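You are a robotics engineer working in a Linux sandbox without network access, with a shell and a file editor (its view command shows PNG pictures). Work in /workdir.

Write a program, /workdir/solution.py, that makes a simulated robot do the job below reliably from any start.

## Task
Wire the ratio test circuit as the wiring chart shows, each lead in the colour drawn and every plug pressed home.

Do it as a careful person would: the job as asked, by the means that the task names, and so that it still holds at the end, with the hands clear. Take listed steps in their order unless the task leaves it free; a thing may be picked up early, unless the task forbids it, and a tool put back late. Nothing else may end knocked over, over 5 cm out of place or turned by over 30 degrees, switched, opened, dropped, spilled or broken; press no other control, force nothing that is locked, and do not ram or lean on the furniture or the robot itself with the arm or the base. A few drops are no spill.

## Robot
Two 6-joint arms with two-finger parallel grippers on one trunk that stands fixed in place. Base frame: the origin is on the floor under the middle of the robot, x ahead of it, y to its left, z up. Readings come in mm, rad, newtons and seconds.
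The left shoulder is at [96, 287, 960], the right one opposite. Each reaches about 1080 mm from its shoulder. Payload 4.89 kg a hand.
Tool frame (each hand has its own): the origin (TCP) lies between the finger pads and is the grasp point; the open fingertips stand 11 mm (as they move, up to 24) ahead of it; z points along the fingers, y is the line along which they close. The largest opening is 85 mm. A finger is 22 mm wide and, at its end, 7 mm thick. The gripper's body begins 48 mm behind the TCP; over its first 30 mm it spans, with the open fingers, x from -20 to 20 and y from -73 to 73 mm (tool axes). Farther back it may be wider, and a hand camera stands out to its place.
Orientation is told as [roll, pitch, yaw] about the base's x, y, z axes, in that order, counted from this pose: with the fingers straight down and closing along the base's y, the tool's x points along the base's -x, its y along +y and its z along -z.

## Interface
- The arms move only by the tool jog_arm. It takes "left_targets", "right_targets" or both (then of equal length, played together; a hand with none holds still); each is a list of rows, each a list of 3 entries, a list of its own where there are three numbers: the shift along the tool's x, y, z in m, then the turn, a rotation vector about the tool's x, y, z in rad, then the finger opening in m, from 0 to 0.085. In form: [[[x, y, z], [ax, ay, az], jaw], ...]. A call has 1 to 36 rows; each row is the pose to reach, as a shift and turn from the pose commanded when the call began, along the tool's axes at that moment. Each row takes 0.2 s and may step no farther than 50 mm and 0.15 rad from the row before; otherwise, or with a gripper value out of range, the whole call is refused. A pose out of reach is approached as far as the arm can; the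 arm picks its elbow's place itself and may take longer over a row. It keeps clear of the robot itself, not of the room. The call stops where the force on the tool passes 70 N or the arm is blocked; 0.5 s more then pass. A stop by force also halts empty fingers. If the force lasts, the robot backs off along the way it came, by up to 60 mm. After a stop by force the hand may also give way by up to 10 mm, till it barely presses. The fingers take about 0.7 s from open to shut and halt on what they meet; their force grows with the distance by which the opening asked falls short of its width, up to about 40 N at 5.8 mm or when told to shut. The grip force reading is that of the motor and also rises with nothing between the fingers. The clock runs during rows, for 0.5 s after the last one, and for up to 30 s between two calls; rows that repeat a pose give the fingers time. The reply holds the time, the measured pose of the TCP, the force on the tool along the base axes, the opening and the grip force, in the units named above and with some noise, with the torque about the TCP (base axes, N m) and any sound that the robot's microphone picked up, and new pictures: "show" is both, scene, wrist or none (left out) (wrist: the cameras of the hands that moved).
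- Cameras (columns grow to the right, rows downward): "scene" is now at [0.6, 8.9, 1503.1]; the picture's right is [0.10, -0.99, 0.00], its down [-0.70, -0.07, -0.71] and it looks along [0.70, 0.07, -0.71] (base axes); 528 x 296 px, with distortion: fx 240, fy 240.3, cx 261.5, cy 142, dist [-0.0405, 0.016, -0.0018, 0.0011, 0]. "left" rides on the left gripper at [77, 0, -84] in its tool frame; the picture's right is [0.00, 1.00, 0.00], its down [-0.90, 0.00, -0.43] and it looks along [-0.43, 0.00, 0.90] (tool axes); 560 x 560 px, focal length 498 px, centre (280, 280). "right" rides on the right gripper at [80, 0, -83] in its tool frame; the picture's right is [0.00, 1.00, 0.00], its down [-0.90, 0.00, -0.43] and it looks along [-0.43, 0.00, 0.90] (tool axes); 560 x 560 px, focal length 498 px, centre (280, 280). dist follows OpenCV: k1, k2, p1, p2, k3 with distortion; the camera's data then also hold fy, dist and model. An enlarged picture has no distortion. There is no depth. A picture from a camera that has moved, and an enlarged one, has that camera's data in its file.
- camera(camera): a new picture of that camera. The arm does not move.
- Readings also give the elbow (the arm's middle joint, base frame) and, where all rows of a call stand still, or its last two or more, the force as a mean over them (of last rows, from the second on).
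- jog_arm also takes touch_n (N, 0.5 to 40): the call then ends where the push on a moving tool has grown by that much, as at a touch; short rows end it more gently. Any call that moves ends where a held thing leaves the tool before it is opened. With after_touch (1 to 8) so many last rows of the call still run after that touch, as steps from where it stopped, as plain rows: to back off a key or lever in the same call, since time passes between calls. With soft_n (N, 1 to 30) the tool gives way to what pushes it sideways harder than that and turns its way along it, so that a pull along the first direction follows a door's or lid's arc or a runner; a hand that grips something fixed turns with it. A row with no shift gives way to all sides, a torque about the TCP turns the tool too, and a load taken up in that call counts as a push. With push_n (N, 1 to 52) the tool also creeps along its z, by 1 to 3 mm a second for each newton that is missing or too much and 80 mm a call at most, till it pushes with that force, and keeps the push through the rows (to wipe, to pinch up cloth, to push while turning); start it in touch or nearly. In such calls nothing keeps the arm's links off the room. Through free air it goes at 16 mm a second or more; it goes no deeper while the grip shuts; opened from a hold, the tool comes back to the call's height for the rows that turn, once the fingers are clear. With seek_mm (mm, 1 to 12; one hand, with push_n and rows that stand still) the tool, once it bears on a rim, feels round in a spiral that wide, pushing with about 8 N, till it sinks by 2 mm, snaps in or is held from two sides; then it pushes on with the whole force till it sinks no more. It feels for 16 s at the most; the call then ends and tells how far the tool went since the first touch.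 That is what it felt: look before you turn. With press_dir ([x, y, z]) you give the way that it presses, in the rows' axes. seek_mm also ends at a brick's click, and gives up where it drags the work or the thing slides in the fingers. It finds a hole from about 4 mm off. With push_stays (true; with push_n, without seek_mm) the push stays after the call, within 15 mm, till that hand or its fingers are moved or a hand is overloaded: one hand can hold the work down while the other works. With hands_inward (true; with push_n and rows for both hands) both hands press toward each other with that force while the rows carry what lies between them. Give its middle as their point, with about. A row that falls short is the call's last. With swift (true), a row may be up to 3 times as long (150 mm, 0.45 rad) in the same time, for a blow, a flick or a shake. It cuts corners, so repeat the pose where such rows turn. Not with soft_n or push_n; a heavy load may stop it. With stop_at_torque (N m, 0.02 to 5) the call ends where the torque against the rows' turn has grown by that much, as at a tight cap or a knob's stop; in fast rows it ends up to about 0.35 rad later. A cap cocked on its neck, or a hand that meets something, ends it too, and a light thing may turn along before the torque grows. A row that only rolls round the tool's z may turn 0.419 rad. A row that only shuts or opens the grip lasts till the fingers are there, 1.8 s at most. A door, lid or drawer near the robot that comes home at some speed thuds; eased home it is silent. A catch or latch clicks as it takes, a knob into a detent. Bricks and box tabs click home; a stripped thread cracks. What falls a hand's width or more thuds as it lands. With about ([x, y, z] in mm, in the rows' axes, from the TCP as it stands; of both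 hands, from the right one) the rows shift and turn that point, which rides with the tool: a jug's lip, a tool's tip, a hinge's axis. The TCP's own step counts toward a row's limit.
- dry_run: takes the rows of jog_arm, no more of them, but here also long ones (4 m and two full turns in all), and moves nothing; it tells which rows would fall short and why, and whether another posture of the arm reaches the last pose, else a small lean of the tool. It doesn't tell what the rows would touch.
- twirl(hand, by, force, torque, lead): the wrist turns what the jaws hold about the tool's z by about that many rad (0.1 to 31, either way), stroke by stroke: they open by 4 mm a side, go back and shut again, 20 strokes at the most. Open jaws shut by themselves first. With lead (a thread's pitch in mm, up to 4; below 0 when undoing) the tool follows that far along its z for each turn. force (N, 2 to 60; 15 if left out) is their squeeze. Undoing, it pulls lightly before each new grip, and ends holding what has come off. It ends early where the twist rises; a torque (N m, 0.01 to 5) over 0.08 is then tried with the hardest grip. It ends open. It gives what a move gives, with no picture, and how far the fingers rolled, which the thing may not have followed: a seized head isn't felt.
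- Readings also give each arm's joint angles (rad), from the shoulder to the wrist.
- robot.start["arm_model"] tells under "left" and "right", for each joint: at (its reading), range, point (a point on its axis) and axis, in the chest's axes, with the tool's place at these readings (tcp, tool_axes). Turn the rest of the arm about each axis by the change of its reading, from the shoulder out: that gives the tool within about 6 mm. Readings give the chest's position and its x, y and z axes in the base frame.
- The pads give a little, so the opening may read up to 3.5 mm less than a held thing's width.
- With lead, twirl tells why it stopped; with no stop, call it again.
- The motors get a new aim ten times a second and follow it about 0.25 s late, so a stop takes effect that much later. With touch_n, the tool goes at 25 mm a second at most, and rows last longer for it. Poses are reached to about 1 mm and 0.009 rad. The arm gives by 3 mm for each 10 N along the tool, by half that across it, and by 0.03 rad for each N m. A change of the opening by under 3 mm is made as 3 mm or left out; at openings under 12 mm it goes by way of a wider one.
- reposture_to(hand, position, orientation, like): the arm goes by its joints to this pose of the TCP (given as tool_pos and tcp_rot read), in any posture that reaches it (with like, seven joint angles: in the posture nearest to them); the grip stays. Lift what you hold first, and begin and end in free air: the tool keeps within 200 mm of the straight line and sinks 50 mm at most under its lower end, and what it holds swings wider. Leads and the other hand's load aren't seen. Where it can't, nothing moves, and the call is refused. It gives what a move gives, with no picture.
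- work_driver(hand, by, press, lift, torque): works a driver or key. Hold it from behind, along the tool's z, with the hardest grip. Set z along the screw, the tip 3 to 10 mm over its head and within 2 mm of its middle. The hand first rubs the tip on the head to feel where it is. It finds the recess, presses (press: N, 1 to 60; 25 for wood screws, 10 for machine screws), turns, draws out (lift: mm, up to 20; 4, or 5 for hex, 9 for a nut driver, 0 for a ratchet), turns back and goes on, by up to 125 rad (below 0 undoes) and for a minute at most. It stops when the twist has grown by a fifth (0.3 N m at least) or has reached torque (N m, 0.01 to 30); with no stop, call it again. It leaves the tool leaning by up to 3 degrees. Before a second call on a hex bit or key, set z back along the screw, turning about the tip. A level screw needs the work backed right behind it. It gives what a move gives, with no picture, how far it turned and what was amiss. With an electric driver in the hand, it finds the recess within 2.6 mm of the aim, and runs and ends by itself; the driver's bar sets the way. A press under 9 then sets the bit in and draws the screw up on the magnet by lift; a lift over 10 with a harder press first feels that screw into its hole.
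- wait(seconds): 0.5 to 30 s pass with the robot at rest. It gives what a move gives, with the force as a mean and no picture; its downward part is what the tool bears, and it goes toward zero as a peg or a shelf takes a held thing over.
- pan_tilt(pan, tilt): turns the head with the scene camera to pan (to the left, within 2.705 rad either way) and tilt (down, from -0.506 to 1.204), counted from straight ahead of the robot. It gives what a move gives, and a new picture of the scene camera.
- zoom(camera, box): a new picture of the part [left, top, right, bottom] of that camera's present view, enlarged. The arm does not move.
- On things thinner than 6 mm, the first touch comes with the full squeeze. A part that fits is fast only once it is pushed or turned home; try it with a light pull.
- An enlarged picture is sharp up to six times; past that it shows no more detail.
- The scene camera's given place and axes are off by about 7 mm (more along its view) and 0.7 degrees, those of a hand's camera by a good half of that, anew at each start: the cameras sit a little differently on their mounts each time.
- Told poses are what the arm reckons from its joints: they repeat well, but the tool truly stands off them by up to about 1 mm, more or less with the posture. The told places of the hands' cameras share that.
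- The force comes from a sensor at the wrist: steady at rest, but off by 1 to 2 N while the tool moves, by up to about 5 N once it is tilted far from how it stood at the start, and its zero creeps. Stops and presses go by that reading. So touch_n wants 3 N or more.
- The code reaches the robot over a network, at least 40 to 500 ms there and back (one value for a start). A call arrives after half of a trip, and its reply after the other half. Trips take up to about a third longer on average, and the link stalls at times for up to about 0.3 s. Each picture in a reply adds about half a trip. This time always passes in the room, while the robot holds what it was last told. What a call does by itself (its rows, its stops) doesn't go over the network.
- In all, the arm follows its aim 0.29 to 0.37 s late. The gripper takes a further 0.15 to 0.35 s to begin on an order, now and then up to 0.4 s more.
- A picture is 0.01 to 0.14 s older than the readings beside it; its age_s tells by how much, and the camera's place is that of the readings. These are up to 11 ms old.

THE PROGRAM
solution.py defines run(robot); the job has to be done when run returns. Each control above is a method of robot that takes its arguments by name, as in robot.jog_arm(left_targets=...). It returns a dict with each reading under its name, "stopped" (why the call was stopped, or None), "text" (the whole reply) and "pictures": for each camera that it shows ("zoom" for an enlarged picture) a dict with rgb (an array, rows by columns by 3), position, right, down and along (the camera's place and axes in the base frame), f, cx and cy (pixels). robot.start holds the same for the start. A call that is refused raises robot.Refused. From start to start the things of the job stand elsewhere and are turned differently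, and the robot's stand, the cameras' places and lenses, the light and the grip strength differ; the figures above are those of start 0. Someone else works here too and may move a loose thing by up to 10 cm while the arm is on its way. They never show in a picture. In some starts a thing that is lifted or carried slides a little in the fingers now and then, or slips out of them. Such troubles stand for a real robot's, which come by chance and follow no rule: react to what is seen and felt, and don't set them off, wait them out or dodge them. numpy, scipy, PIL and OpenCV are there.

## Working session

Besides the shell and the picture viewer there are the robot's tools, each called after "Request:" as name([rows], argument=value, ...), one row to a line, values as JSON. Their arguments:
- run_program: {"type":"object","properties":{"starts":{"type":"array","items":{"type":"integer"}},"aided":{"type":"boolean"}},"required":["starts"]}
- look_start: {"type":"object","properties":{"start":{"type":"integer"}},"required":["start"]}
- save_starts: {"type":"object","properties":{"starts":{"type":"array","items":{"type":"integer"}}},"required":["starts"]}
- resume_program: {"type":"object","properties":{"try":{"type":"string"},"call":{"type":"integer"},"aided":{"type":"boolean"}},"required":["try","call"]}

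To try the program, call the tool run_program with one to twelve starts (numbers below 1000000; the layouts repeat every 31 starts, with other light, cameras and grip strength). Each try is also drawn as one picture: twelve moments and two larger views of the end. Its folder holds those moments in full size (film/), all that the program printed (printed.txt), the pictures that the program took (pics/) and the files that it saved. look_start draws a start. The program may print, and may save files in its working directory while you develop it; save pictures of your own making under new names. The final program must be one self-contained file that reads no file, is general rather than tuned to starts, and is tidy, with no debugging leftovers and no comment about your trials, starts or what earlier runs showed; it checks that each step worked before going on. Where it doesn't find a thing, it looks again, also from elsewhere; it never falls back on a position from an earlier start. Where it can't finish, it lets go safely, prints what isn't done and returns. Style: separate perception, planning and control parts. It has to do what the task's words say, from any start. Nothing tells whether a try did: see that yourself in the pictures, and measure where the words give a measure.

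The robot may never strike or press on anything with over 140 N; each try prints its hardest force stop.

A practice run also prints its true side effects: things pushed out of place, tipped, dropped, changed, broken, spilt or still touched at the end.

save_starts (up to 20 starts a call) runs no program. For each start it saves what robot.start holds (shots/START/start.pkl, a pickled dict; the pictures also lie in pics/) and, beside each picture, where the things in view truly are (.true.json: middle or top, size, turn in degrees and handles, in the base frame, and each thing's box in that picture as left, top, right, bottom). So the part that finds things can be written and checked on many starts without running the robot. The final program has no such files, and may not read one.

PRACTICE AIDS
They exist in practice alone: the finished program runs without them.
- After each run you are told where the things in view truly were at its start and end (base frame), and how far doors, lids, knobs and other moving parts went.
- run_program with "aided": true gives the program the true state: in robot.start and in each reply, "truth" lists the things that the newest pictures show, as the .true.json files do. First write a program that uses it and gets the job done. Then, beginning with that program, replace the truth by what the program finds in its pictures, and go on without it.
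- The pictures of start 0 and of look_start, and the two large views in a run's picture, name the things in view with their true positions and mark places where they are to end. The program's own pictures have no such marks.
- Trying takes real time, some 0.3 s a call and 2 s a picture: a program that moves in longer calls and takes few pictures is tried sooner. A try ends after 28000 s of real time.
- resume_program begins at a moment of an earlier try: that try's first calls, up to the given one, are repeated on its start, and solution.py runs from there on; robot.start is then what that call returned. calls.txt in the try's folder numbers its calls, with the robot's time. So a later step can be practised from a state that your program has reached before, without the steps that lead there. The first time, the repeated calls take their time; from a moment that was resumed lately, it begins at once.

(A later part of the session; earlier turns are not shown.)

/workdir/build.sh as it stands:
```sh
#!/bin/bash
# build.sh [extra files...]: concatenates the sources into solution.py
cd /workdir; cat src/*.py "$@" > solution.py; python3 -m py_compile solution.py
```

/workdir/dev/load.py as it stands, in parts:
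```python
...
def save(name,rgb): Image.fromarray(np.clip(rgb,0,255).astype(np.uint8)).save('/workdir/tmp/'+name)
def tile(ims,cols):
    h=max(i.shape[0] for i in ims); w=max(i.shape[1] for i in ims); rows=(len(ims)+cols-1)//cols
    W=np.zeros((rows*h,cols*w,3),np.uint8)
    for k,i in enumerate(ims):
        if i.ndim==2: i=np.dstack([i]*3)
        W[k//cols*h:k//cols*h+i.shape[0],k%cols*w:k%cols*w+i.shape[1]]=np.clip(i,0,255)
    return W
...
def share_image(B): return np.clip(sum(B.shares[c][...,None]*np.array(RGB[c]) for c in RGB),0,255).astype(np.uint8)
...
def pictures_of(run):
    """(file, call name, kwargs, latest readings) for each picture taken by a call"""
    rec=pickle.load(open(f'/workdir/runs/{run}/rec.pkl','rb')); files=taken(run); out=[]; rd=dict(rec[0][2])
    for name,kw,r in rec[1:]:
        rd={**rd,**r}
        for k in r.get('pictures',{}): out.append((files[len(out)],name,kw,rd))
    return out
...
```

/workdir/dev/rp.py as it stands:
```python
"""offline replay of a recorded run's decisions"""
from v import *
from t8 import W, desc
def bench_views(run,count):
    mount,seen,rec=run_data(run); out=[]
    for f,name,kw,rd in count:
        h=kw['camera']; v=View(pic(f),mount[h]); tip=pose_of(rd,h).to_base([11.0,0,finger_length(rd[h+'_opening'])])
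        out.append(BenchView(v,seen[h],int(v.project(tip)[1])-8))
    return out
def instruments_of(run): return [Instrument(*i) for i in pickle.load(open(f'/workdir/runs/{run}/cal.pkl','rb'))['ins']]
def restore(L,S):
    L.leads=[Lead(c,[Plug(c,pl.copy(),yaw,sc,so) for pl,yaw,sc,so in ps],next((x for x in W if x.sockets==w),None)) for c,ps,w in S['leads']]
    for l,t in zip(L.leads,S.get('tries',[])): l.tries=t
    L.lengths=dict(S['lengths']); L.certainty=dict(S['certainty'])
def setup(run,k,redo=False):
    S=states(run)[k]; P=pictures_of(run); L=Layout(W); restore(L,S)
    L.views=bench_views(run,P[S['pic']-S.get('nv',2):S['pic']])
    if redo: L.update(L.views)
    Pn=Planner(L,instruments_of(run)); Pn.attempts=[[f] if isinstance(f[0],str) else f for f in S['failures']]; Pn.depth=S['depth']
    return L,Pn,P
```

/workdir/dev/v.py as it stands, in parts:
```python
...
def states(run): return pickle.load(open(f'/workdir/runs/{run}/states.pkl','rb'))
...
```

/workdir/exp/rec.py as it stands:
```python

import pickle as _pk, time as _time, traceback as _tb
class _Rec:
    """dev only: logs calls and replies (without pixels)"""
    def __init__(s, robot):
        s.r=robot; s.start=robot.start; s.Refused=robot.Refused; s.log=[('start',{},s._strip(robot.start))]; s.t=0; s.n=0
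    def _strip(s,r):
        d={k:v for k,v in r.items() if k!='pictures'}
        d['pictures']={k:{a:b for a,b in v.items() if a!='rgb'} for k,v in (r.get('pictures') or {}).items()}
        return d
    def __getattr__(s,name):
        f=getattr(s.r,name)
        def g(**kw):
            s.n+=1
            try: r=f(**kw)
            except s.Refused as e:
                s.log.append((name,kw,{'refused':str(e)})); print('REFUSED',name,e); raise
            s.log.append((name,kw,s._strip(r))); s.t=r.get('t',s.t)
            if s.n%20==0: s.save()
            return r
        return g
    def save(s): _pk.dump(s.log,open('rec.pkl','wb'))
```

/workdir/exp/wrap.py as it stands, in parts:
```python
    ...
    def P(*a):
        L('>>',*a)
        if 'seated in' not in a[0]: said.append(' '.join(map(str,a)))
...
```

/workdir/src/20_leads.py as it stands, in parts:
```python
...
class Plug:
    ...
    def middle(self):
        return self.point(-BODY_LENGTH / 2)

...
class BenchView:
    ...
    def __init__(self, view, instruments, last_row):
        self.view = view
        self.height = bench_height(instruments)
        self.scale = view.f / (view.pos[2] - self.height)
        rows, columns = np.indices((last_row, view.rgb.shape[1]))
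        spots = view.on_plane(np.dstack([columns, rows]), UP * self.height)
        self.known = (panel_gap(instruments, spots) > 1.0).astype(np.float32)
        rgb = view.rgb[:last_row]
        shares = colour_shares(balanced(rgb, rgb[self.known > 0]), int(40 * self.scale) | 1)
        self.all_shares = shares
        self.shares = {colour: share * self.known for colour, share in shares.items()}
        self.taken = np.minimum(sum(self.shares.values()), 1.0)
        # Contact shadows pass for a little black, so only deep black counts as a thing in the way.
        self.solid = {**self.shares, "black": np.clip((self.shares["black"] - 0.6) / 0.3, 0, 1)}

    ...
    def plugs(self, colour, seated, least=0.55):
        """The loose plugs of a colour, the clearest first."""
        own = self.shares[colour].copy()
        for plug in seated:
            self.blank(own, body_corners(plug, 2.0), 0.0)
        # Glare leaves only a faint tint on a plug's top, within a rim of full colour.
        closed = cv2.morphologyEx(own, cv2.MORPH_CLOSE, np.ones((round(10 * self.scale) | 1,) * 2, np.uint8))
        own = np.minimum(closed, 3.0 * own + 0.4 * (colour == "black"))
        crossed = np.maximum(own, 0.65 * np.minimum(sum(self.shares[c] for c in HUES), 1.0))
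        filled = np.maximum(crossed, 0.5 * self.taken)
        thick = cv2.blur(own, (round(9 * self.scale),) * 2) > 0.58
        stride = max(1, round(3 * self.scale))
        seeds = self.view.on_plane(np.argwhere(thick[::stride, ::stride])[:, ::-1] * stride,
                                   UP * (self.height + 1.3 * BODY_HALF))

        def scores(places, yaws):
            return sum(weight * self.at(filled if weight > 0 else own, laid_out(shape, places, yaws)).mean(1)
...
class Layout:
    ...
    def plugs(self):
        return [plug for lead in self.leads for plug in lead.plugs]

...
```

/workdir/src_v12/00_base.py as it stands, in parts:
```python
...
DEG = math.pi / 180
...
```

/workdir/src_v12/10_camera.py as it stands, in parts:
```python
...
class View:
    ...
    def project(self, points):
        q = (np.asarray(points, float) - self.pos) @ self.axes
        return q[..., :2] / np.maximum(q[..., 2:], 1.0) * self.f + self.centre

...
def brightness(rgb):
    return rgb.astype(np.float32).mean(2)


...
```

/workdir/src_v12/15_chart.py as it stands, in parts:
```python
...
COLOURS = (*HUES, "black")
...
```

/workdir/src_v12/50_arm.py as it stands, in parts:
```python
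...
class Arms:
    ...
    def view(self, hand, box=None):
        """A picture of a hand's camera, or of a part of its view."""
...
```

View /workdir/tmp/v.png

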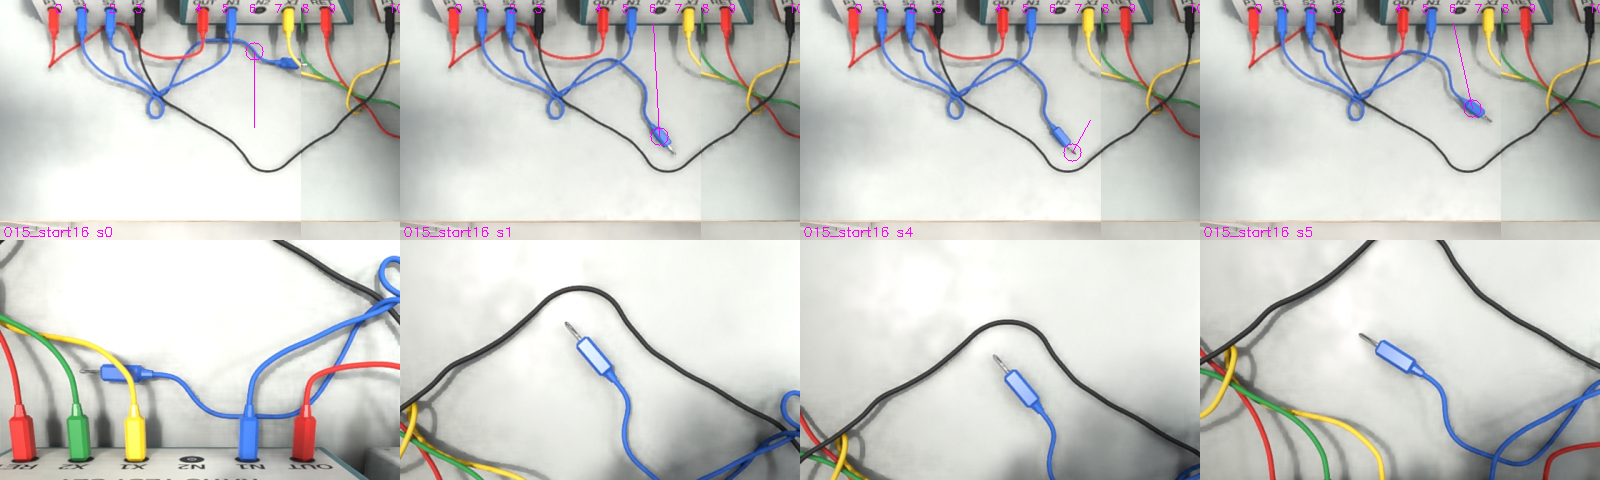

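```bash
cd /workdir/dev; cat > t23.py <<'E'
from rp import *
run='015_start16'; S=states(run); P=pictures_of(run); ims=[]
for k in (1,2,3,4):
    L,Pn,_=setup(run,k); B=bench_views(run,P[S[k]['pic']:S[k]['pic']+1])[0]
    c=B.view.project(np.array([694,169,746.])).astype(int)
    print([(p.middle.round(),round(p.yaw/DEG),round(float(p.score),2)) for p in B.plugs('blue',L.seated,0.3)], B.view.rgb[c[1],c[0]])
    for im in (B.view.rgb,share_image(B)):
        ims.append(cv2.resize(im[c[1]-50:c[1]+50,c[0]-50:c[0]+50],None,fx=2,fy=2,interpolation=cv2.INTER_CUBIC))
save('v.png',tile(ims,8))
E
python3 t23.py; ls *.py
```

```text
[] [222 239 255]
[(array([784., 287., 747.]), -48, 0.46)] [242 255 255]
[] [225 249 255]
[(array([695., 169., 747.]), -140, 1.0)] [179 203 255]
ed.py
fin.py
half.py
load.py
mkresume.py
rp.py
t1.py
t10.py
t11.py
t12.py
t13.py
t14.py
t15.py
t16.py
t17.py
t18.py
t19.py
t2.py
t20.py
t21.py
t22.py
t23.py
t3.py
t4.py
t5.py
t6.py
t7.py
t8.py
t9.py
top.py
v.py
```

View /workdir/tmp/v.png

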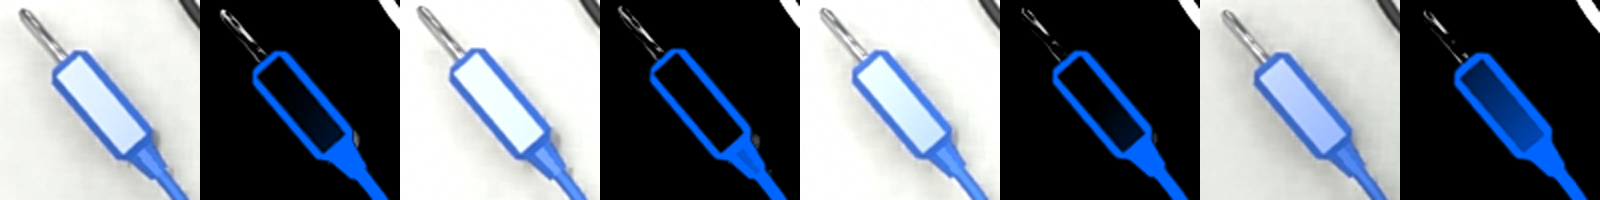

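```bash
cd /workdir && python3 - <<'E'
def sub(p,a,b,n=1):
    s=open(p).read(); assert s.count(a)==n,(p,a,s.count(a)); open(p,'w').write(s.replace(a,b))
p='src/20_leads.py'
sub(p,'''        # Glare leaves only a faint tint on a plug's top, within a rim of full colour.
''','''        # Glare leaves only a faint tint on a plug's top, or none, within a rim of full colour.
''')
sub(p,'''        own = np.minimum(closed, 3.0 * own + 0.4 * (colour == "black"))
''','''        glare = self.bright & ndimage.binary_fill_holes(own > 0.5)
        own = np.minimum(closed, 3.0 * own + 0.4 * (colour == "black") + glare)
''')
sub(p,'''        self.all_shares = shares
''','''        level = brightness(rgb).astype(np.uint8)
        self.bright = level > 0.97 * cv2.medianBlur(level, int(40 * self.scale) | 1)
        self.all_shares = shares
''')
E
./build.sh; cd dev; python3 t23.py; cat > t24.py <<'E'
from rp import *
import random
random.seed(int(sys.argv[1])); n=0
for run in sys.argv[2:]:
    S=states(run); P=pictures_of(run)
    for k in range(0,min(len(S),20),3):
        L,Pn,_=setup(run,k)
        for B in L.views[:2]:
            br=B.bright.copy()
            for c in COLOURS:
                if not any(l.loose for l in L.leads if l.colour==c): continue
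                B.bright=br; a=B.plugs(c,L.seated,0.6); B.bright=br&False; b=B.plugs(c,L.seated,0.6); n+=1
                f=lambda ps:[(p.middle[:2].round().tolist(),round(float(p.score),2)) for p in ps]
                if len(a)!=len(b) or any(abs(x.score-y.score)>0.05 for x,y in zip(a,b)): print(run,k,c,f(a),f(b),flush=True)
print('compared',n)
E
(python3 t24.py 0 014_start12 014_start13 014_start15 014_start16 012_start8 012_start9 > ../tmp/a.txt &  python3 t24.py 0 014_start17 014_start18 014_start19 012_start10 012_start11 010_start1 > ../tmp/b.txt; wait); cat ../tmp/a.txt ../tmp/b.txt | cut -c1-250
```

```text
[(array([695., 170., 747.]), -139, 1.0)] [222 239 255]
[(array([695., 170., 747.]), -141, 0.99), (array([784., 287., 747.]), -48, 0.46)] [242 255 255]
[(array([695., 169., 747.]), -140, 0.99)] [225 249 255]
[(array([695., 169., 747.]), -140, 1.0)] [179 203 255]
012_start8 9 red [([744.0, 417.0], 0.61)] []
compared 286
010_start1 3 blue [([738.0, 269.0], 0.76), ([753.0, 250.0], 0.71), ([774.0, 254.0], 0.63)] [([738.0, 269.0], 0.76), ([758.0, 250.0], 0.74)]
010_start1 6 blue [([738.0, 269.0], 0.75), ([757.0, 250.0], 0.71), ([773.0, 254.0], 0.65)] [([738.0, 269.0], 0.75), ([758.0, 251.0], 0.74)]
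compared 310
```

```bash
cd /workdir && ./build.sh exp/rec.py exp/wrap.py
```

```text
(no output)
```

Request:
run_program(starts=[14,16,44,45,47,31])

```text
start 14: the program ran to its end; ended at 1058 s after 416 calls; force stops 0; side effects: none; picture: runs/016_start14/film.png
truly, at the start (base frame, mm): red patch lead middle [771.0, 626.0, 743.0]; red test plug middle [828.0, 519.0, 746.0], turned -161.0 degrees; red test plug middle [787.0, 505.0, 746.0], turned -162.0 degrees; black patch lead middle [615.0, 560.0, 743.0]; black test plug middle [661.0, 396.0, 746.0], turned -171.0 degrees; black test plug middle [618.0, 389.0, 746.0], turned -171.0 degrees; red patch lead middle [668.0, 44.0, 744.0]; red test plug middle [648.0, 165.0, 746.0], turned -6.0 degrees; red test plug middle [688.0, 162.0, 746.0], turned 3.0 degrees; blue patch lead middle [844.0, 353.0, 743.0]; blue test plug middle [845.0, 230.0, 746.0], turned 152.0 degrees; blue patch lead middle [702.0, 676.0, 756.0]; blue test plug middle [704.0, 556.0, 746.0], turned 71.0 degrees; blue test plug middle [675.0, 562.0, 746.0], turned 91.0 degrees; yellow patch lead middle [732.0, 57.0, 744.0]; yellow test plug middle [752.0, 175.0, 746.0], turned -17.0 degrees
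truly, at the end (base frame, mm): red patch lead middle [771.0, 616.0, 763.0]; red test plug middle [858.0, 510.0, 780.0], turned -90.0 degrees; red test plug middle [858.0, 720.0, 780.0], turned -90.0 degrees; black patch lead middle [749.0, 412.0, 760.0]; black test plug middle [858.0, 600.0, 780.0], turned -90.0 degrees; red patch lead middle [777.0, 197.0, 770.0]; red test plug middle [858.0, 310.0, 780.0], turned -89.0 degrees; blue patch lead middle [786.0, 534.0, 773.0]; blue test plug middle [857.0, 640.0, 780.0], turned -90.0 degrees; blue test plug middle [857.0, 430.0, 780.0], turned -91.0 degrees; blue patch lead middle [756.0, 578.0, 767.0]; blue test plug middle [857.0, 680.0, 780.0], turned -70.0 degrees; blue test plug middle [858.0, 470.0, 780.0], turned -77.0 degrees; yellow patch lead middle [775.0, 112.0, 767.0]; yellow patch lead middle [770.0, 285.0, 762.0]; yellow test plug middle [858.0, 390.0, 780.0], turned -90.0 degrees
18 steps 0 remarks; []

start 16: the program ran to its end; ended at 1023 s after 430 calls; force stops 0; side effects: none; picture: runs/016_start16/film.png
truly, at the start (base frame, mm): red patch lead middle [821.0, 359.0, 743.0]; red test plug middle [834.0, 238.0, 746.0], turned 175.0 degrees; red test plug middle [790.0, 242.0, 746.0], turned 175.0 degrees; black patch lead middle [642.0, 283.0, 743.0]; black test plug middle [646.0, 110.0, 746.0], turned 166.0 degrees; black test plug middle [603.0, 120.0, 746.0], turned 166.0 degrees; red patch lead middle [755.0, -242.0, 743.0]; red test plug middle [696.0, -137.0, 746.0], turned 19.0 degrees; red test plug middle [737.0, -122.0, 746.0], turned 19.0 degrees; blue patch lead middle [809.0, 177.0, 744.0]; blue test plug middle [820.0, 71.0, 746.0], turned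 171.0 degrees; blue test plug middle [776.0, 78.0, 746.0], turned 171.0 degrees; blue patch lead middle [706.0, 410.0, 743.0]; blue test plug middle [738.0, 293.0, 746.0], turned -175.0 degrees; blue test plug middle [694.0, 290.0, 746.0], turned -175.0 degrees; yellow patch lead middle [806.0, -153.0, 743.0]
truly, at the end (base frame, mm): red patch lead middle [818.0, 392.0, 760.0]; red test plug middle [858.0, 260.0, 780.0], turned -90.0 degrees; red test plug middle [857.0, 470.0, 780.0], turned -90.0 degrees; black patch lead middle [724.0, 157.0, 756.0]; black test plug middle [857.0, 350.0, 780.0], turned -90.0 degrees; black test plug middle [857.0, -30.0, 780.0], turned -90.0 degrees; red patch lead middle [754.0, -46.0, 762.0]; red test plug middle [858.0, 60.0, 780.0], turned -90.0 degrees; red test plug middle [858.0, -150.0, 780.0], turned -90.0 degrees; blue patch lead middle [804.0, 315.0, 777.0]; blue test plug middle [856.0, 390.0, 780.0], turned -89.0 degrees; blue test plug middle [857.0, 180.0, 780.0], turned -91.0 degrees; blue patch lead middle [822.0, 350.0, 764.0]; blue test plug middle [858.0, 220.0, 780.0], turned -90.0 degrees; blue test plug middle [858.0, 430.0, 780.0], turned -90.0 degrees; yellow patch lead middle [756.0, -177.0, 763.0]
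19 steps 2 remarks; ['yellow plug: it sits badly in the fingers', 'yellow plug: it is laid down again']

start 44: the program ran to its end; ended at 1230 s after 449 calls; force stops 0; side effects: none; picture: runs/016_start44/film.png
truly, at the start (base frame, mm): red patch lead middle [817.0, 387.0, 743.0]; red test plug middle [826.0, 266.0, 746.0], turned 174.0 degrees; red test plug middle [783.0, 271.0, 746.0], turned 174.0 degrees; black patch lead middle [685.0, 366.0, 743.0]; black test plug middle [654.0, 199.0, 746.0], turned 165.0 degrees; black test plug middle [612.0, 211.0, 746.0], turned 168.0 degrees; red patch lead middle [652.0, -181.0, 743.0]; red test plug middle [641.0, -60.0, 746.0], turned -6.0 degrees; red test plug middle [685.0, -64.0, 746.0], turned -6.0 degrees; blue patch lead middle [794.0, 203.0, 743.0]; blue test plug middle [829.0, 102.0, 746.0], turned -165.0 degrees; blue test plug middle [786.0, 91.0, 746.0], turned -165.0 degrees; blue patch lead middle [717.0, 407.0, 745.0]; blue test plug middle [742.0, 288.0, 746.0], turned -175.0 degrees; blue test plug middle [702.0, 290.0, 747.0], turned -174.0 degrees; yellow patch lead middle [830.0, -238.0, 743.0]
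truly, at the end (base frame, mm): red patch lead middle [812.0, 390.0, 765.0]; red test plug middle [858.0, 260.0, 780.0], turned -83.0 degrees; red test plug middle [858.0, 470.0, 780.0], turned -90.0 degrees; black patch lead middle [749.0, 161.0, 761.0]; black test plug middle [858.0, -30.0, 780.0], turned -90.0 degrees; black test plug middle [858.0, 350.0, 780.0], turned -90.0 degrees; red patch lead middle [772.0, -45.0, 763.0]; red test plug middle [858.0, 60.0, 780.0], turned -90.0 degrees; blue patch lead middle [796.0, 290.0, 770.0]; blue test plug middle [858.0, 390.0, 780.0], turned -90.0 degrees; blue test plug middle [858.0, 180.0, 780.0], turned -90.0 degrees; blue patch lead middle [784.0, 351.0, 770.0]; blue test plug middle [858.0, 220.0, 780.0], turned -90.0 degrees; blue test plug middle [858.0, 430.0, 780.0], turned -90.0 degrees; yellow patch lead middle [756.0, -179.0, 761.0]; yellow test plug middle [858.0, -240.0, 780.0], turned -90.0 degrees
22 steps 6 remarks; ['yellow plug: it sits badly in the fingers', 'yellow plug: it is laid down again']

start 45: the program ran to its end; ended at 4830 s after 2031 calls; force stops 0; side effects: none; picture: runs/016_start45/film.png
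truly, at the start (base frame, mm): red patch lead middle [771.0, 626.0, 743.0]; red test plug middle [828.0, 519.0, 746.0], turned -161.0 degrees; red test plug middle [787.0, 505.0, 746.0], turned -162.0 degrees; black patch lead middle [615.0, 560.0, 743.0]; black test plug middle [661.0, 396.0, 746.0], turned -171.0 degrees; black test plug middle [618.0, 389.0, 746.0], turned -171.0 degrees; red patch lead middle [668.0, 44.0, 744.0]; red test plug middle [648.0, 165.0, 746.0], turned -6.0 degrees; red test plug middle [688.0, 162.0, 746.0], turned 3.0 degrees; blue patch lead middle [844.0, 353.0, 743.0]; blue test plug middle [845.0, 230.0, 746.0], turned 152.0 degrees; blue test plug middle [806.0, 250.0, 746.0], turned 152.0 degrees; blue patch lead middle [702.0, 676.0, 756.0]; blue test plug middle [704.0, 556.0, 746.0], turned 71.0 degrees; blue test plug middle [675.0, 562.0, 746.0], turned 91.0 degrees; yellow patch lead middle [732.0, 57.0, 744.0]
truly, at the end (base frame, mm): red patch lead middle [772.0, 616.0, 763.0]; red test plug middle [858.0, 510.0, 780.0], turned -90.0 degrees; black patch lead middle [737.0, 437.0, 764.0]; black test plug middle [857.0, 220.0, 780.0], turned -91.0 degrees; red patch lead middle [777.0, 182.0, 775.0]; red test plug middle [858.0, 310.0, 780.0], turned -90.0 degrees; red test plug middle [858.0, 100.0, 780.0], turned 90.0 degrees; blue patch lead middle [787.0, 534.0, 774.0]; blue test plug middle [858.0, 430.0, 780.0], turned -91.0 degrees; blue patch lead middle [756.0, 578.0, 766.0]; yellow patch lead middle [729.0, 123.0, 752.0]; yellow test plug middle [668.0, 35.0, 747.0], turned 149.0 degrees; yellow test plug middle [857.0, 140.0, 780.0], turned -90.0 degrees; yellow patch lead middle [780.0, 89.0, 770.0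]; yellow test plug middle [857.0, 10.0, 780.0], turned -89.0 degrees; green patch lead middle [745.0, 169.0, 765.0]
120 steps 126 remarks; ['Not done: socket 15 from the left has no yellow plug pressed home.', 'Not done: socket 16 from the left has no green plug pressed home.']

start 47: the program ran to its end; ended at 1074 s after 422 calls; force stops 0; side effects: none; picture: runs/016_start47/film.png
truly, at the start (base frame, mm): red patch lead middle [821.0, 359.0, 743.0]; red test plug middle [834.0, 238.0, 746.0], turned 175.0 degrees; red test plug middle [790.0, 242.0, 746.0], turned 175.0 degrees; black patch lead middle [642.0, 283.0, 743.0]; black test plug middle [646.0, 110.0, 746.0], turned 166.0 degrees; black test plug middle [603.0, 120.0, 746.0], turned 166.0 degrees; red patch lead middle [755.0, -242.0, 743.0]; red test plug middle [696.0, -137.0, 746.0], turned 19.0 degrees; red test plug middle [737.0, -122.0, 746.0], turned 19.0 degrees; blue patch lead middle [809.0, 177.0, 744.0]; blue test plug middle [820.0, 71.0, 746.0], turned 171.0 degrees; blue test plug middle [776.0, 78.0, 746.0], turned 171.0 degrees; blue patch lead middle [706.0, 410.0, 743.0]; blue test plug middle [738.0, 293.0, 746.0], turned -175.0 degrees; blue test plug middle [694.0, 290.0, 746.0], turned -175.0 degrees; yellow patch lead middle [806.0, -153.0, 743.0]
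truly, at the end (base frame, mm): red patch lead middle [819.0, 391.0, 760.0]; red test plug middle [858.0, 260.0, 780.0], turned -90.0 degrees; red test plug middle [858.0, 470.0, 780.0], turned -90.0 degrees; black patch lead middle [724.0, 155.0, 756.0]; black test plug middle [858.0, 350.0, 780.0], turned -90.0 degrees; black test plug middle [858.0, -30.0, 780.0], turned -90.0 degrees; red patch lead middle [754.0, -46.0, 762.0]; red test plug middle [858.0, 60.0, 780.0], turned -90.0 degrees; blue patch lead middle [805.0, 315.0, 777.0]; blue test plug middle [858.0, 390.0, 780.0], turned -90.0 degrees; blue test plug middle [858.0, 180.0, 780.0], turned -91.0 degrees; blue patch lead middle [780.0, 350.0, 770.0]; blue test plug middle [858.0, 220.0, 780.0], turned -90.0 degrees; blue test plug middle [858.0, 430.0, 780.0], turned -90.0 degrees; yellow patch lead middle [757.0, -176.0, 762.0]; yellow test plug middle [858.0, -240.0, 780.0], turned -90.0 degrees
19 steps 2 remarks; ['green plug: it sits badly in the fingers', 'green plug: it is laid down again']

start 31: the program ran to its end; ended at 1276 s after 501 calls; force stops 0; side effects: none; picture: runs/016_start31/film.png
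truly, at the start (base frame, mm): red patch lead middle [781.0, 450.0, 744.0]; red test plug middle [830.0, 344.0, 746.0], turned -165.0 degrees; red test plug middle [819.0, 335.0, 746.0], turned -155.0 degrees; black patch lead middle [567.0, 349.0, 735.0]; black test plug middle [647.0, 199.0, 746.0], turned -159.0 degrees; black test plug middle [606.0, 184.0, 746.0], turned -159.0 degrees; red patch lead middle [700.0, -251.0, 744.0]; red test plug middle [684.0, -132.0, 746.0], turned -1.0 degrees; red test plug middle [727.0, -133.0, 747.0], turned -3.0 degrees; blue patch lead middle [754.0, 118.0, 743.0]; blue test plug middle [824.0, 20.0, 746.0], turned -153.0 degrees; blue test plug middle [785.0, 0.0, 746.0], turned -153.0 degrees; blue patch lead middle [742.0, 449.0, 744.0]; blue test plug middle [738.0, 326.0, 746.0], turned 168.0 degrees; blue test plug middle [696.0, 340.0, 746.0], turned 168.0 degrees; yellow patch lead middle [750.0, -201.0, 743.0]
truly, at the end (base frame, mm): red patch lead middle [776.0, 366.0, 763.0]; red test plug middle [858.0, 260.0, 780.0], turned -90.0 degrees; red test plug middle [858.0, 470.0, 780.0], turned -90.0 degrees; black patch lead middle [749.0, 164.0, 761.0]; black test plug middle [858.0, 350.0, 780.0], turned -90.0 degrees; red patch lead middle [756.0, -58.0, 766.0]; red test plug middle [858.0, 60.0, 780.0], turned -90.0 degrees; blue patch lead middle [789.0, 292.0, 772.0]; blue test plug middle [858.0, 390.0, 780.0], turned -90.0 degrees; blue test plug middle [858.0, 180.0, 780.0], turned -90.0 degrees; blue patch lead middle [790.0, 328.0, 764.0]; blue test plug middle [858.0, 220.0, 780.0], turned -90.0 degrees; blue test plug middle [858.0, 430.0, 780.0], turned -90.0 degrees; yellow patch lead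 middle [766.0, -162.0, 768.0]; yellow test plug middle [858.0, -240.0, 780.0], turned -90.0 degrees; yellow patch lead middle [756.0, 33.0, 761.0]
24 steps 9 remarks; ['blue plug: it sits badly in the fingers', 'blue plug: it is laid down again']
```

```bash
cd /workdir; ls; ls runs 2>/dev/null | tail -20; wc -l src/*; cat tr.sh lg.sh build.sh
```

```text
__pycache__
build.sh
dev
exp
lg.sh
mont.py
pics
runs
shots
solution.py
src
src_v10
src_v11
src_v12
start0
tmp
tr.sh
012_start32
012_start33
012_start8
012_start9
013_start11
014_start12
014_start13
014_start14
014_start15
014_start16
014_start17
014_start18
014_start19
015_start16
016_start14
016_start16
016_start31
016_start44
016_start45
016_start47
   110 src/00_base.py
   209 src/10_camera.py
   127 src/15_chart.py
   385 src/20_leads.py
   101 src/25_held.py
    43 src/30_reach.py
   210 src/35_grasp.py
   296 src/40_plan.py
   103 src/50_arm.py
   146 src/60_job.py
   325 src/70_work.py
  2055 total
#!/bin/bash
# tr.sh RUN...: only the troubles of runs
for r in "$@"; do echo == $r; /workdir/lg.sh $r | grep -v -E " IN |sock [0-9]+ cost [0-9.]+ \[body c[0-3]\.|END|hold .* cl 0\.(5[7-9]|6)" | sed -E 's/ [0-9.]+s try/ try/; s/ n [0-9]+ 16 \{\}//' | cut -c1-140; done
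#!/bin/bash
# lg.sh RUN: condensed log
grep -v -E "ring \[|enter True|home True|grip 0.0 -> (12|13)\.|again|STOP stopped in row (8|9|10) \((left|right) hand\): touch \[\(array\(\[ *[0-9.]+, *-?[0-9.]+, *76[3-9]|cl 0\.(6[3-9]|7|8)" /workdir/runs/$1/log.txt | sed -E 's/stopped in row/row/; s/array//g; s/ arc0//; s/ sl0//; s/ r0 / /; s/ plug: seated in socket/ IN/; s/ +/ /g; s/ t[0-9]+ p/ p/' | cut -c1-170
#!/bin/bash
# build.sh [extra files...]: concatenates the sources into solution.py
cd /workdir; cat src/*.py "$@" > solution.py; python3 -m py_compile solution.py
```

```bash
cd /workdir; cat src/00_base.py src/10_camera.py src/15_chart.py
```

```text
"""Wire the ratio test circuit as the wiring chart shows.

The file has three parts: perception (pictures -> sockets, chart, plugs, cords),
planning (which plug next, and how to take it) and control (the arms and the job's loop).
Lengths are in mm, angles in rad, forces in N, places in the robot's base frame.
"""
import functools
import itertools
import math
from dataclasses import dataclass, field

import cv2
import numpy as np
from scipy import ndimage
from scipy.optimize import least_squares
from scipy.spatial.transform import Rotation

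# ======================================================================================
# Sizes of the parts, and geometry
# ======================================================================================

HANDS = ("left", "right")
SIDE = {"left": 1.0, "right": -1.0}
UP = np.array([0.0, 0.0, 1.0])
DEG = math.pi / 180

SOCKET_COUNTS = (4, 6, 4, 2)        # per instrument, from left to right as on the chart
SOCKET_PITCH = 40.0
SOCKET_DISC = 18.0                  # diameter of the dark disc round a socket
SOCKET_RING = 3.0                   # radius of the bright ring round its hole
SOCKET_HEIGHT = 40.0                # above the bench

# A plug's place is the middle of its body's front face; its own x axis runs along the pin.
BODY_LENGTH = 32.0
BODY_HALF = 6.5
CHAMFER = 2.5
PIN_LENGTH = 18.0
TAIL_END = 40.0                     # the strain relief ends this far behind the front face
RELIEF_RADII = (3.75, 3.05)         # near its middle and at its end
CORD_RADIUS = 2.0


def other_hand(hand):
    return HANDS[1 - HANDS.index(hand)]


def unit(v):
    return np.asarray(v, float) / np.linalg.norm(v)


def wrap(angle):
    return (angle + math.pi) % (2 * math.pi) - math.pi


def heading(yaw):
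    return np.array([math.cos(yaw), math.sin(yaw), 0.0])


def turn(axis, angle):
    """Rotation matrix about the x (0), y (1) or z (2) axis."""
    c, s = math.cos(angle), math.sin(angle)
    i, j = (axis + 1) % 3, (axis + 2) % 3
    m = np.eye(3)
    m[i, i], m[i, j], m[j, i], m[j, j] = c, -s, s, c
    return m


TOOL_DOWN = np.diag([-1.0, 1.0, -1.0])


@dataclass
class Pose:
    """A hand's pose: yaw is where its camera faces, tilt leans the fingertips forward,
    roll leans them to the left."""
    pos: np.ndarray
    yaw: float = 0.0
    tilt: float = 0.0
    roll: float = 0.0

    def __post_init__(self):
        self.pos = np.array(self.pos, float)

    @property
    def axes(self):
        return turn(2, self.yaw) @ turn(0, self.roll) @ turn(1, -self.tilt) @ TOOL_DOWN

    @staticmethod
    def from_axes(pos, axes):
        yaw, roll, pitch = Rotation.from_matrix(axes @ TOOL_DOWN).as_euler("ZXY")
        return Pose(pos, yaw, -pitch, roll)

    def shifted(self, shift):
        return Pose(self.pos + shift, self.yaw, self.tilt, self.roll)

    def to_base(self, points):
        return self.pos + np.asarray(points, float) @ self.axes.T

    def placing(self, tool_point, place):
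        """The pose with these angles that puts a point of the tool at a place."""
        return Pose(place - self.axes @ tool_point, self.yaw, self.tilt, self.roll)


def arc_lengths(line):
    return np.r_[0, np.cumsum(np.linalg.norm(np.diff(line, axis=0), axis=1))]


def box_corners(xs, ys, zs):
    return np.array(list(itertools.product(xs, ys, zs)), float)


# ======================================================================================
# Perception: cameras and sockets
# ======================================================================================

class View:
    """A picture with its camera; mount corrects the camera's told place (mm) and axes (rad)."""

    def __init__(self, picture, mount=None):
        self.rgb = np.ascontiguousarray(picture["rgb"])
        self.f, self.centre = float(picture["f"]), np.array([picture["cx"], picture["cy"]], float)
        self.told_pos = np.array(picture["position"], float)
        axes = np.column_stack([picture[k] for k in ("right", "down", "along")])
        self.told_axes = Rotation.from_matrix(axes).as_matrix()
        self.set_mount(np.zeros(6) if mount is None else mount)

    def set_mount(self, mount):
        self.pos = self.told_pos + self.told_axes @ mount[:3]
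        self.axes = self.told_axes @ Rotation.from_rotvec(mount[3:]).as_matrix()

    def project(self, points):
        q = (np.asarray(points, float) - self.pos) @ self.axes
        return q[..., :2] / np.maximum(q[..., 2:], 1.0) * self.f + self.centre

    def rays(self, pixels):
        q = (np.asarray(pixels, float) - self.centre) / self.f
        return np.concatenate([q, np.ones_like(q[..., :1])], -1) @ self.axes.T

    def on_plane(self, pixels, point, normal=UP):
        rays = self.rays(pixels)
        return self.pos + rays * (((point - self.pos) @ normal) / (rays @ normal))[..., None]

    def scale(self, point):
        """Pixels per mm at a place."""
        return self.f / ((point - self.pos) @ self.axes[:, 2])

    def shows(self, pixels, margin=0):
        size = np.array(self.rgb.shape[1::-1]) - 1
        return np.all((pixels >= margin) & (pixels <= size - margin), -1)


def sample(image, pixels, outside=0):
    """Values of an image at an array (rows x columns x 2) of sub-pixel places."""
    pixels = np.asarray(pixels, np.float32)
    return cv2.remap(image, pixels[..., 0], pixels[..., 1], cv2.INTER_LINEAR,
                     borderMode=cv2.BORDER_CONSTANT, borderValue=outside)


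def brightness(rgb):
    return rgb.astype(np.float32).mean(2)


def disc_outline(grey, ellipse):
    """Refits a dark ellipse to where its edge is half as bright; None if it is no clean disc."""
    (u, v), (a, b), angle = ellipse
    t = np.linspace(0, 2 * math.pi, 48, endpoint=False)
    rim = np.column_stack([a / 2 * np.cos(t), b / 2 * np.sin(t)]) @ turn(2, angle * DEG)[:2, :2].T
    radii = np.linspace(0.6, 1.36, 39)
    profiles = sample(grey, (u, v) + rim[:, None] * radii[None, :, None])
    dark, light = np.median(profiles[:, :5]), np.median(profiles[:, -5:])
    over = profiles - (dark + light) / 2
    first = np.argmax(over > 0, 1)
    rows = np.nonzero(first > 4)[0]
    if dark > 0.6 * light or len(rows) < 40:
        return None
    before, after = over[rows, first[rows] - 1], over[rows, first[rows]]
    edge = radii[first[rows]] - (radii[1] - radii[0]) * after / (after - before)
    clean = np.abs(edge - np.median(edge)) < 0.05 + 1.0 / a
    if clean.sum() < 40:
        return None
    return cv2.fitEllipse(((u, v) + rim[rows[clean]] * edge[clean, None]).astype(np.float32))


def find_discs(view, smallest=9, largest=70):
    """The sockets' dark discs in a picture, as rows of column, row and long diameter."""
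    grey = cv2.GaussianBlur(brightness(view.rgb), (0, 0), 0.6)
    ground = cv2.morphologyEx(grey, cv2.MORPH_CLOSE, np.ones((largest, largest), np.uint8))
    discs = []
    for level in (0.5, 0.62):
        dark = (grey < level * ground).astype(np.uint8)
        for contour in cv2.findContours(dark, cv2.RETR_LIST, cv2.CHAIN_APPROX_NONE)[0]:
            if len(contour) < 2 * smallest:
                continue
            centre, (a, b), angle = cv2.fitEllipse(contour)
            if not (smallest <= b <= largest and a > 0.35 * b and view.shows(np.array(centre), 0.7 * b)):
                continue
            if abs(cv2.contourArea(contour) / (math.pi * a * b / 4) - 1) > 0.08:
                continue
            if any(math.dist(centre, d[:2]) < d[2] / 2 for d in discs):
                continue
            fitted = disc_outline(grey, (centre, (a + 1, b + 1), angle))
            if fitted is not None:
                discs.append((*fitted[0], fitted[1][1]))
    return np.array(discs).reshape(-1, 3)


def rough_sockets(view):
    """Places of the sockets in one picture: their even spacing in a level row gives the range."""
    discs = find_discs(view)
    rays = view.rays(discs[:, :2])
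    pairs = []
    for i, j in itertools.combinations(range(len(discs)), 2):
        if max(rays[i, 2], rays[j, 2]) > -0.2:
            continue
        drop = SOCKET_PITCH / np.linalg.norm(rays[i] / rays[i, 2] - rays[j] / rays[j, 2])
        sizes = discs[[i, j], 2] * drop / -rays[[i, j], 2] / view.f
        if np.all(np.abs(sizes / SOCKET_DISC - 1.04) < 0.2):
            pairs.append((i, j, drop))
    if len(pairs) < 2:
        return np.zeros((0, 3))
    drops = np.array([p[2] for p in pairs])
    usual = max(drops, key=lambda d: np.sum(np.abs(drops / d - 1) < 0.03))
    pairs = [p for p in pairs if abs(p[2] / usual - 1) < 0.05]
    members = sorted({k for p in pairs for k in p[:2]})
    return view.on_plane(discs[members, :2], view.pos - UP * np.mean([p[2] for p in pairs]))


@dataclass
class Instrument:
    """A box with a level row of sockets on its front; yaw is the way that a plug goes in."""
    centre: np.ndarray
    yaw: float
    count: int

    def sockets(self):
        steps = (self.count - 1) / 2 - np.arange(self.count)
        return self.centre + np.outer(steps * SOCKET_PITCH, heading(self.yaw + math.pi / 2))

    def to_local(self, points):
        return (points - self.centre) @ turn(2, self.yaw)

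    def to_base(self, points):
        return self.centre + points @ turn(2, self.yaw).T


def group_sockets(points):
    """The instruments, from left to right, that these socket places make up."""
    merged = []
    for p in sorted(points, key=lambda p: -p[1]):
        if merged and abs(np.mean(merged[-1], 0)[1] - p[1]) < SOCKET_PITCH / 2:
            merged[-1].append(p)
        else:
            merged.append([p])
    rows = []
    for p in (np.mean(m, 0) for m in merged):
        if rows and abs(rows[-1][-1][1] - p[1]) < 1.4 * SOCKET_PITCH:
            rows[-1].append(p)
        else:
            rows.append([p])
    rows = [np.array(row) for row in rows if len(row) > 1]
    return [Instrument(row.mean(0), math.atan2(*(row[0] - row[-1])[1::-1]) - math.pi / 2, len(row))
            for row in rows]


def all_sockets(instruments):
    return np.vstack([instrument.sockets() for instrument in instruments])


def disc_centres(view, instruments):
    """Where the middles of the discs' outlines fall in a picture, with perspective."""
    t = np.arange(8) * math.pi / 4
    rim = SOCKET_DISC / 2 * np.column_stack([0 * t, np.cos(t), np.sin(t)])
    centres = []
    for instrument in instruments:
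        sockets = instrument.sockets()
        mean = view.project(sockets[:, None] + rim @ turn(2, instrument.yaw).T).mean(1)
        centres.append(2 * mean - view.project(sockets))
    return np.vstack(centres)


def calibrate(views, instruments, mount):
    """Adjusts one hand's camera mount and the instruments' places together, so that they explain
    the discs in all views. Gives both, the error in pixels and how often each socket was seen."""
    found = [find_discs(view) for view in views]
    start = np.concatenate([mount] + [np.r_[i.centre, i.yaw] for i in instruments])
    spread = np.r_[[6.0] * 3, [0.01] * 3, [10.0, 10.0, 10.0, 0.1] * len(instruments)]

    def unpack(x):
        for view in views:
            view.set_mount(x[:6])
        return [Instrument(p[:3], p[3], i.count) for p, i in zip(x[6:].reshape(-1, 4), instruments)]

    def match(x, reach):
        model, matches = unpack(x), []
        for view, discs in zip(views, found):
            gaps = np.linalg.norm(discs[:, None, :2] - disc_centres(view, model), axis=2)
            scales = np.maximum(view.scale(all_sockets(model)), 1e-6)
            nearest = gaps.argmin(1)
            good = ((gaps.min(1) < reach * scales[nearest])
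                    & (np.abs(discs[:, 2] / scales[nearest] / SOCKET_DISC - 1.05) < 0.22))
            matches.append((nearest[good], discs[good, :2]))
        return matches

    def errors(x, matches):
        model = unpack(x)
        seen = [(disc_centres(view, model)[ids] - pixels).ravel()
                for view, (ids, pixels) in zip(views, matches)]
        level = np.diff([i.centre[2] for i in model])
        return np.concatenate(seen + [0.3 * level, 0.3 * (x - start) / spread])

    x = start
    for reach in (16.0, 4.0):
        matches = match(x, reach)
        fit = least_squares(errors, x, args=(matches,), x_scale=spread, loss="soft_l1", f_scale=0.5)
        x = fit.x
    ids = np.concatenate([m[0] for m in matches])
    error = np.sqrt(np.mean(fit.fun[:2 * len(ids)] ** 2)) if len(ids) else math.inf
    return x[:6], unpack(x), error, np.bincount(ids, minlength=sum(i.count for i in instruments))


# ======================================================================================
# Perception: colours and the wiring chart
# ======================================================================================

# Hue and strength of each colour on a grey ground; black has neither.
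HUES = {"red": (30 * DEG, 0.75), "yellow": (80 * DEG, 0.8), "green": (163 * DEG, 0.4), "blue": (250 * DEG, 0.6)}
COLOURS = (*HUES, "black")


def balanced(rgb, grey_pixels):
    """The picture with the colour cast taken out that these mostly grey pixels show."""
    white = np.median(grey_pixels.reshape(-1, 3), 0) + 1.0
    return rgb.astype(np.float32) / (white / white.mean()).astype(np.float32)


def chroma(rgb):
    red, green, blue = np.moveaxis(rgb, -1, 0)
    return (red - green) / math.sqrt(2) + 1j * (red + green - 2 * blue) / math.sqrt(6)


def colour_shares(rgb, widest):
    """How much of each pixel every colour covers, for things up to so many pixels wide
    that lie on a grey ground in a balanced picture."""
    level, tint = rgb.mean(2), chroma(rgb)
    grey = np.where(np.abs(tint) < 0.15 * level + 4, cv2.GaussianBlur(level, (0, 0), 1.2), 0)
    ground = cv2.morphologyEx(grey, cv2.MORPH_CLOSE, np.ones((widest, widest), np.uint8))
    ground = np.maximum(cv2.blur(ground, (widest // 2, widest // 2)), 30.0)
    tint = tint / ground
    off_hue = np.array([np.abs(wrap(np.angle(tint) - hue)) for hue, _ in HUES.values()])
    shares = {}
    for k, (colour, (_, strength)) in enumerate(HUES.items()):
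        cover = np.abs(tint) / strength * np.maximum(1.0, 0.7 * ground / np.maximum(level, 0.5 * ground))
        shares[colour] = np.clip((cover - 0.15) / 0.6, 0, 1) * (off_hue.argmin(0) == k) * (off_hue[k] < 0.6)
    dark = np.clip((0.72 - level / ground) / 0.36, 0, 1)
    shares["black"] = dark * np.clip((0.17 - np.abs(tint)) / 0.08, 0, 1)
    return {colour: share.astype(np.float32) for colour, share in shares.items()}


@dataclass
class Wire:
    """A line of the chart: its colour and the two sockets, counted from the left."""
    colour: str
    sockets: tuple


def ring_centres(grey, radius):
    """Middles of the small open circles in a picture."""
    t = np.arange(8) * math.pi / 4
    smooth = cv2.GaussianBlur(grey, (0, 0), radius / 6)
    rim = np.max([ndimage.shift(smooth, (0.9 * radius * math.sin(a), radius * math.cos(a)), order=1, mode="nearest")
                  for a in t], 0)
    contrast = (cv2.GaussianBlur(grey, (0, 0), radius / 4) - rim) / (smooth + 10)
    rows, columns = np.nonzero((contrast > 0.04) & (contrast == ndimage.maximum_filter(contrast, int(2 * radius))))
    return np.column_stack([columns, rows]).astype(float)


def terminal_row(rgb):
    """The chart's terminals from left to right: open circles in a line, grouped as the sockets are."""
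    grey = brightness(rgb)
    gaps = np.zeros(sum(SOCKET_COUNTS) - 1, bool)
    gaps[np.cumsum(SOCKET_COUNTS)[:-1] - 1] = True
    for radius in (3.3, 2.8, 4.0, 4.8, 5.8, 7.0):
        rings = ring_centres(grey, radius)
        for a, b in itertools.permutations(rings[:400], 2):
            if not (40 * radius < b[0] - a[0] < 110 * radius and abs(b[1] - a[1]) < 0.3 * (b[0] - a[0])):
                continue
            along = unit(b - a)
            x, y = (rings - a) @ along, (rings - a) @ (-along[1], along[0])
            on_line = (np.abs(y) < 0.5 * radius) & (x > -1) & (x < math.dist(a, b) + 1)
            if on_line.sum() < len(gaps) + 1:
                continue
            row = rings[on_line][np.argsort(x[on_line])]
            steps = np.diff(np.sort(x[on_line]))
            pitch = np.median(steps)
            paired = np.abs(steps / pitch - 1) < 0.22
            keep = np.r_[paired, False] | np.r_[False, paired]
            steps = np.linalg.norm(np.diff(row[keep], axis=0), axis=1) / pitch
            if len(steps) == len(gaps) and np.all((steps > 1.5) == gaps) and steps.min() > 0.75:
                return row[keep]
    return None


def read_chart(rgb):
    """The wires of the chart in a picture, or None. Each runs down from a terminal, across and up."""
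    row = terminal_row(rgb)
    if row is None:
        return None
    pitch = np.median(np.linalg.norm(np.diff(row, axis=0), axis=1))
    along = unit(row[-1] - row[0])
    down = np.array([-along[1], along[0]])
    depths = np.arange(0.45, 8.0, 0.04) * pitch
    place = np.linspace(-1, 1, len(row))[:, None, None]

    def columns(lean, fan, side=0.0):
        ways = down + (lean + fan * place) * along
        return row[:, None] + side * pitch * along + depths[None, :, None] * ways

    shares = colour_shares(balanced(rgb, sample(rgb, columns(0, 0, 0.5))), int(2 * pitch) | 1)
    ink = cv2.GaussianBlur(sum(shares.values()), (0, 0), pitch / 12)
    lean, fan = max(itertools.product(np.arange(-0.3, 0.3, 0.015), np.arange(-0.16, 0.06, 0.015)),
                    key=lambda p: sample(ink, columns(*p))[:, depths < 4 * pitch].sum())
    middle, left, right = ({colour: sample(share, columns(lean, fan, side)) for colour, share in shares.items()}
                           for side in (0.0, -0.5, 0.5))
    corners = []
    for k in range(len(row)):
        colour = max(COLOURS, key=lambda c: middle[c][k, depths < 1.0 * pitch].sum())
        full = np.percentile(middle[colour][k, depths < 1.0 * pitch], 70)
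        sides = [ndimage.maximum_filter1d(s[colour][k], 9) for s in (left, right)]
        turning = (np.maximum(*sides) > 0.6 * full) & (np.minimum(*sides) < 0.3 * full) & (depths > 1.1 * pitch)
        turning = ndimage.binary_opening(turning, np.ones(8))
        if not turning.any():
            return None
        first = turning.argmax()
        corners.append((colour, depths[first] / pitch, sides[1][first] > sides[0][first]))
    wires, open_ends = [], []
    for k, (colour, depth, rightward) in enumerate(corners):
        if rightward:
            open_ends.append(k)
            continue
        mates = [j for j in open_ends if corners[j][0] == colour and abs(corners[j][1] - depth) < 0.35]
        if len(mates) != 1:
            return None
        open_ends.remove(mates[0])
        wires.append(Wire(colour, (mates[0], k)))
    return None if open_ends else wires
```

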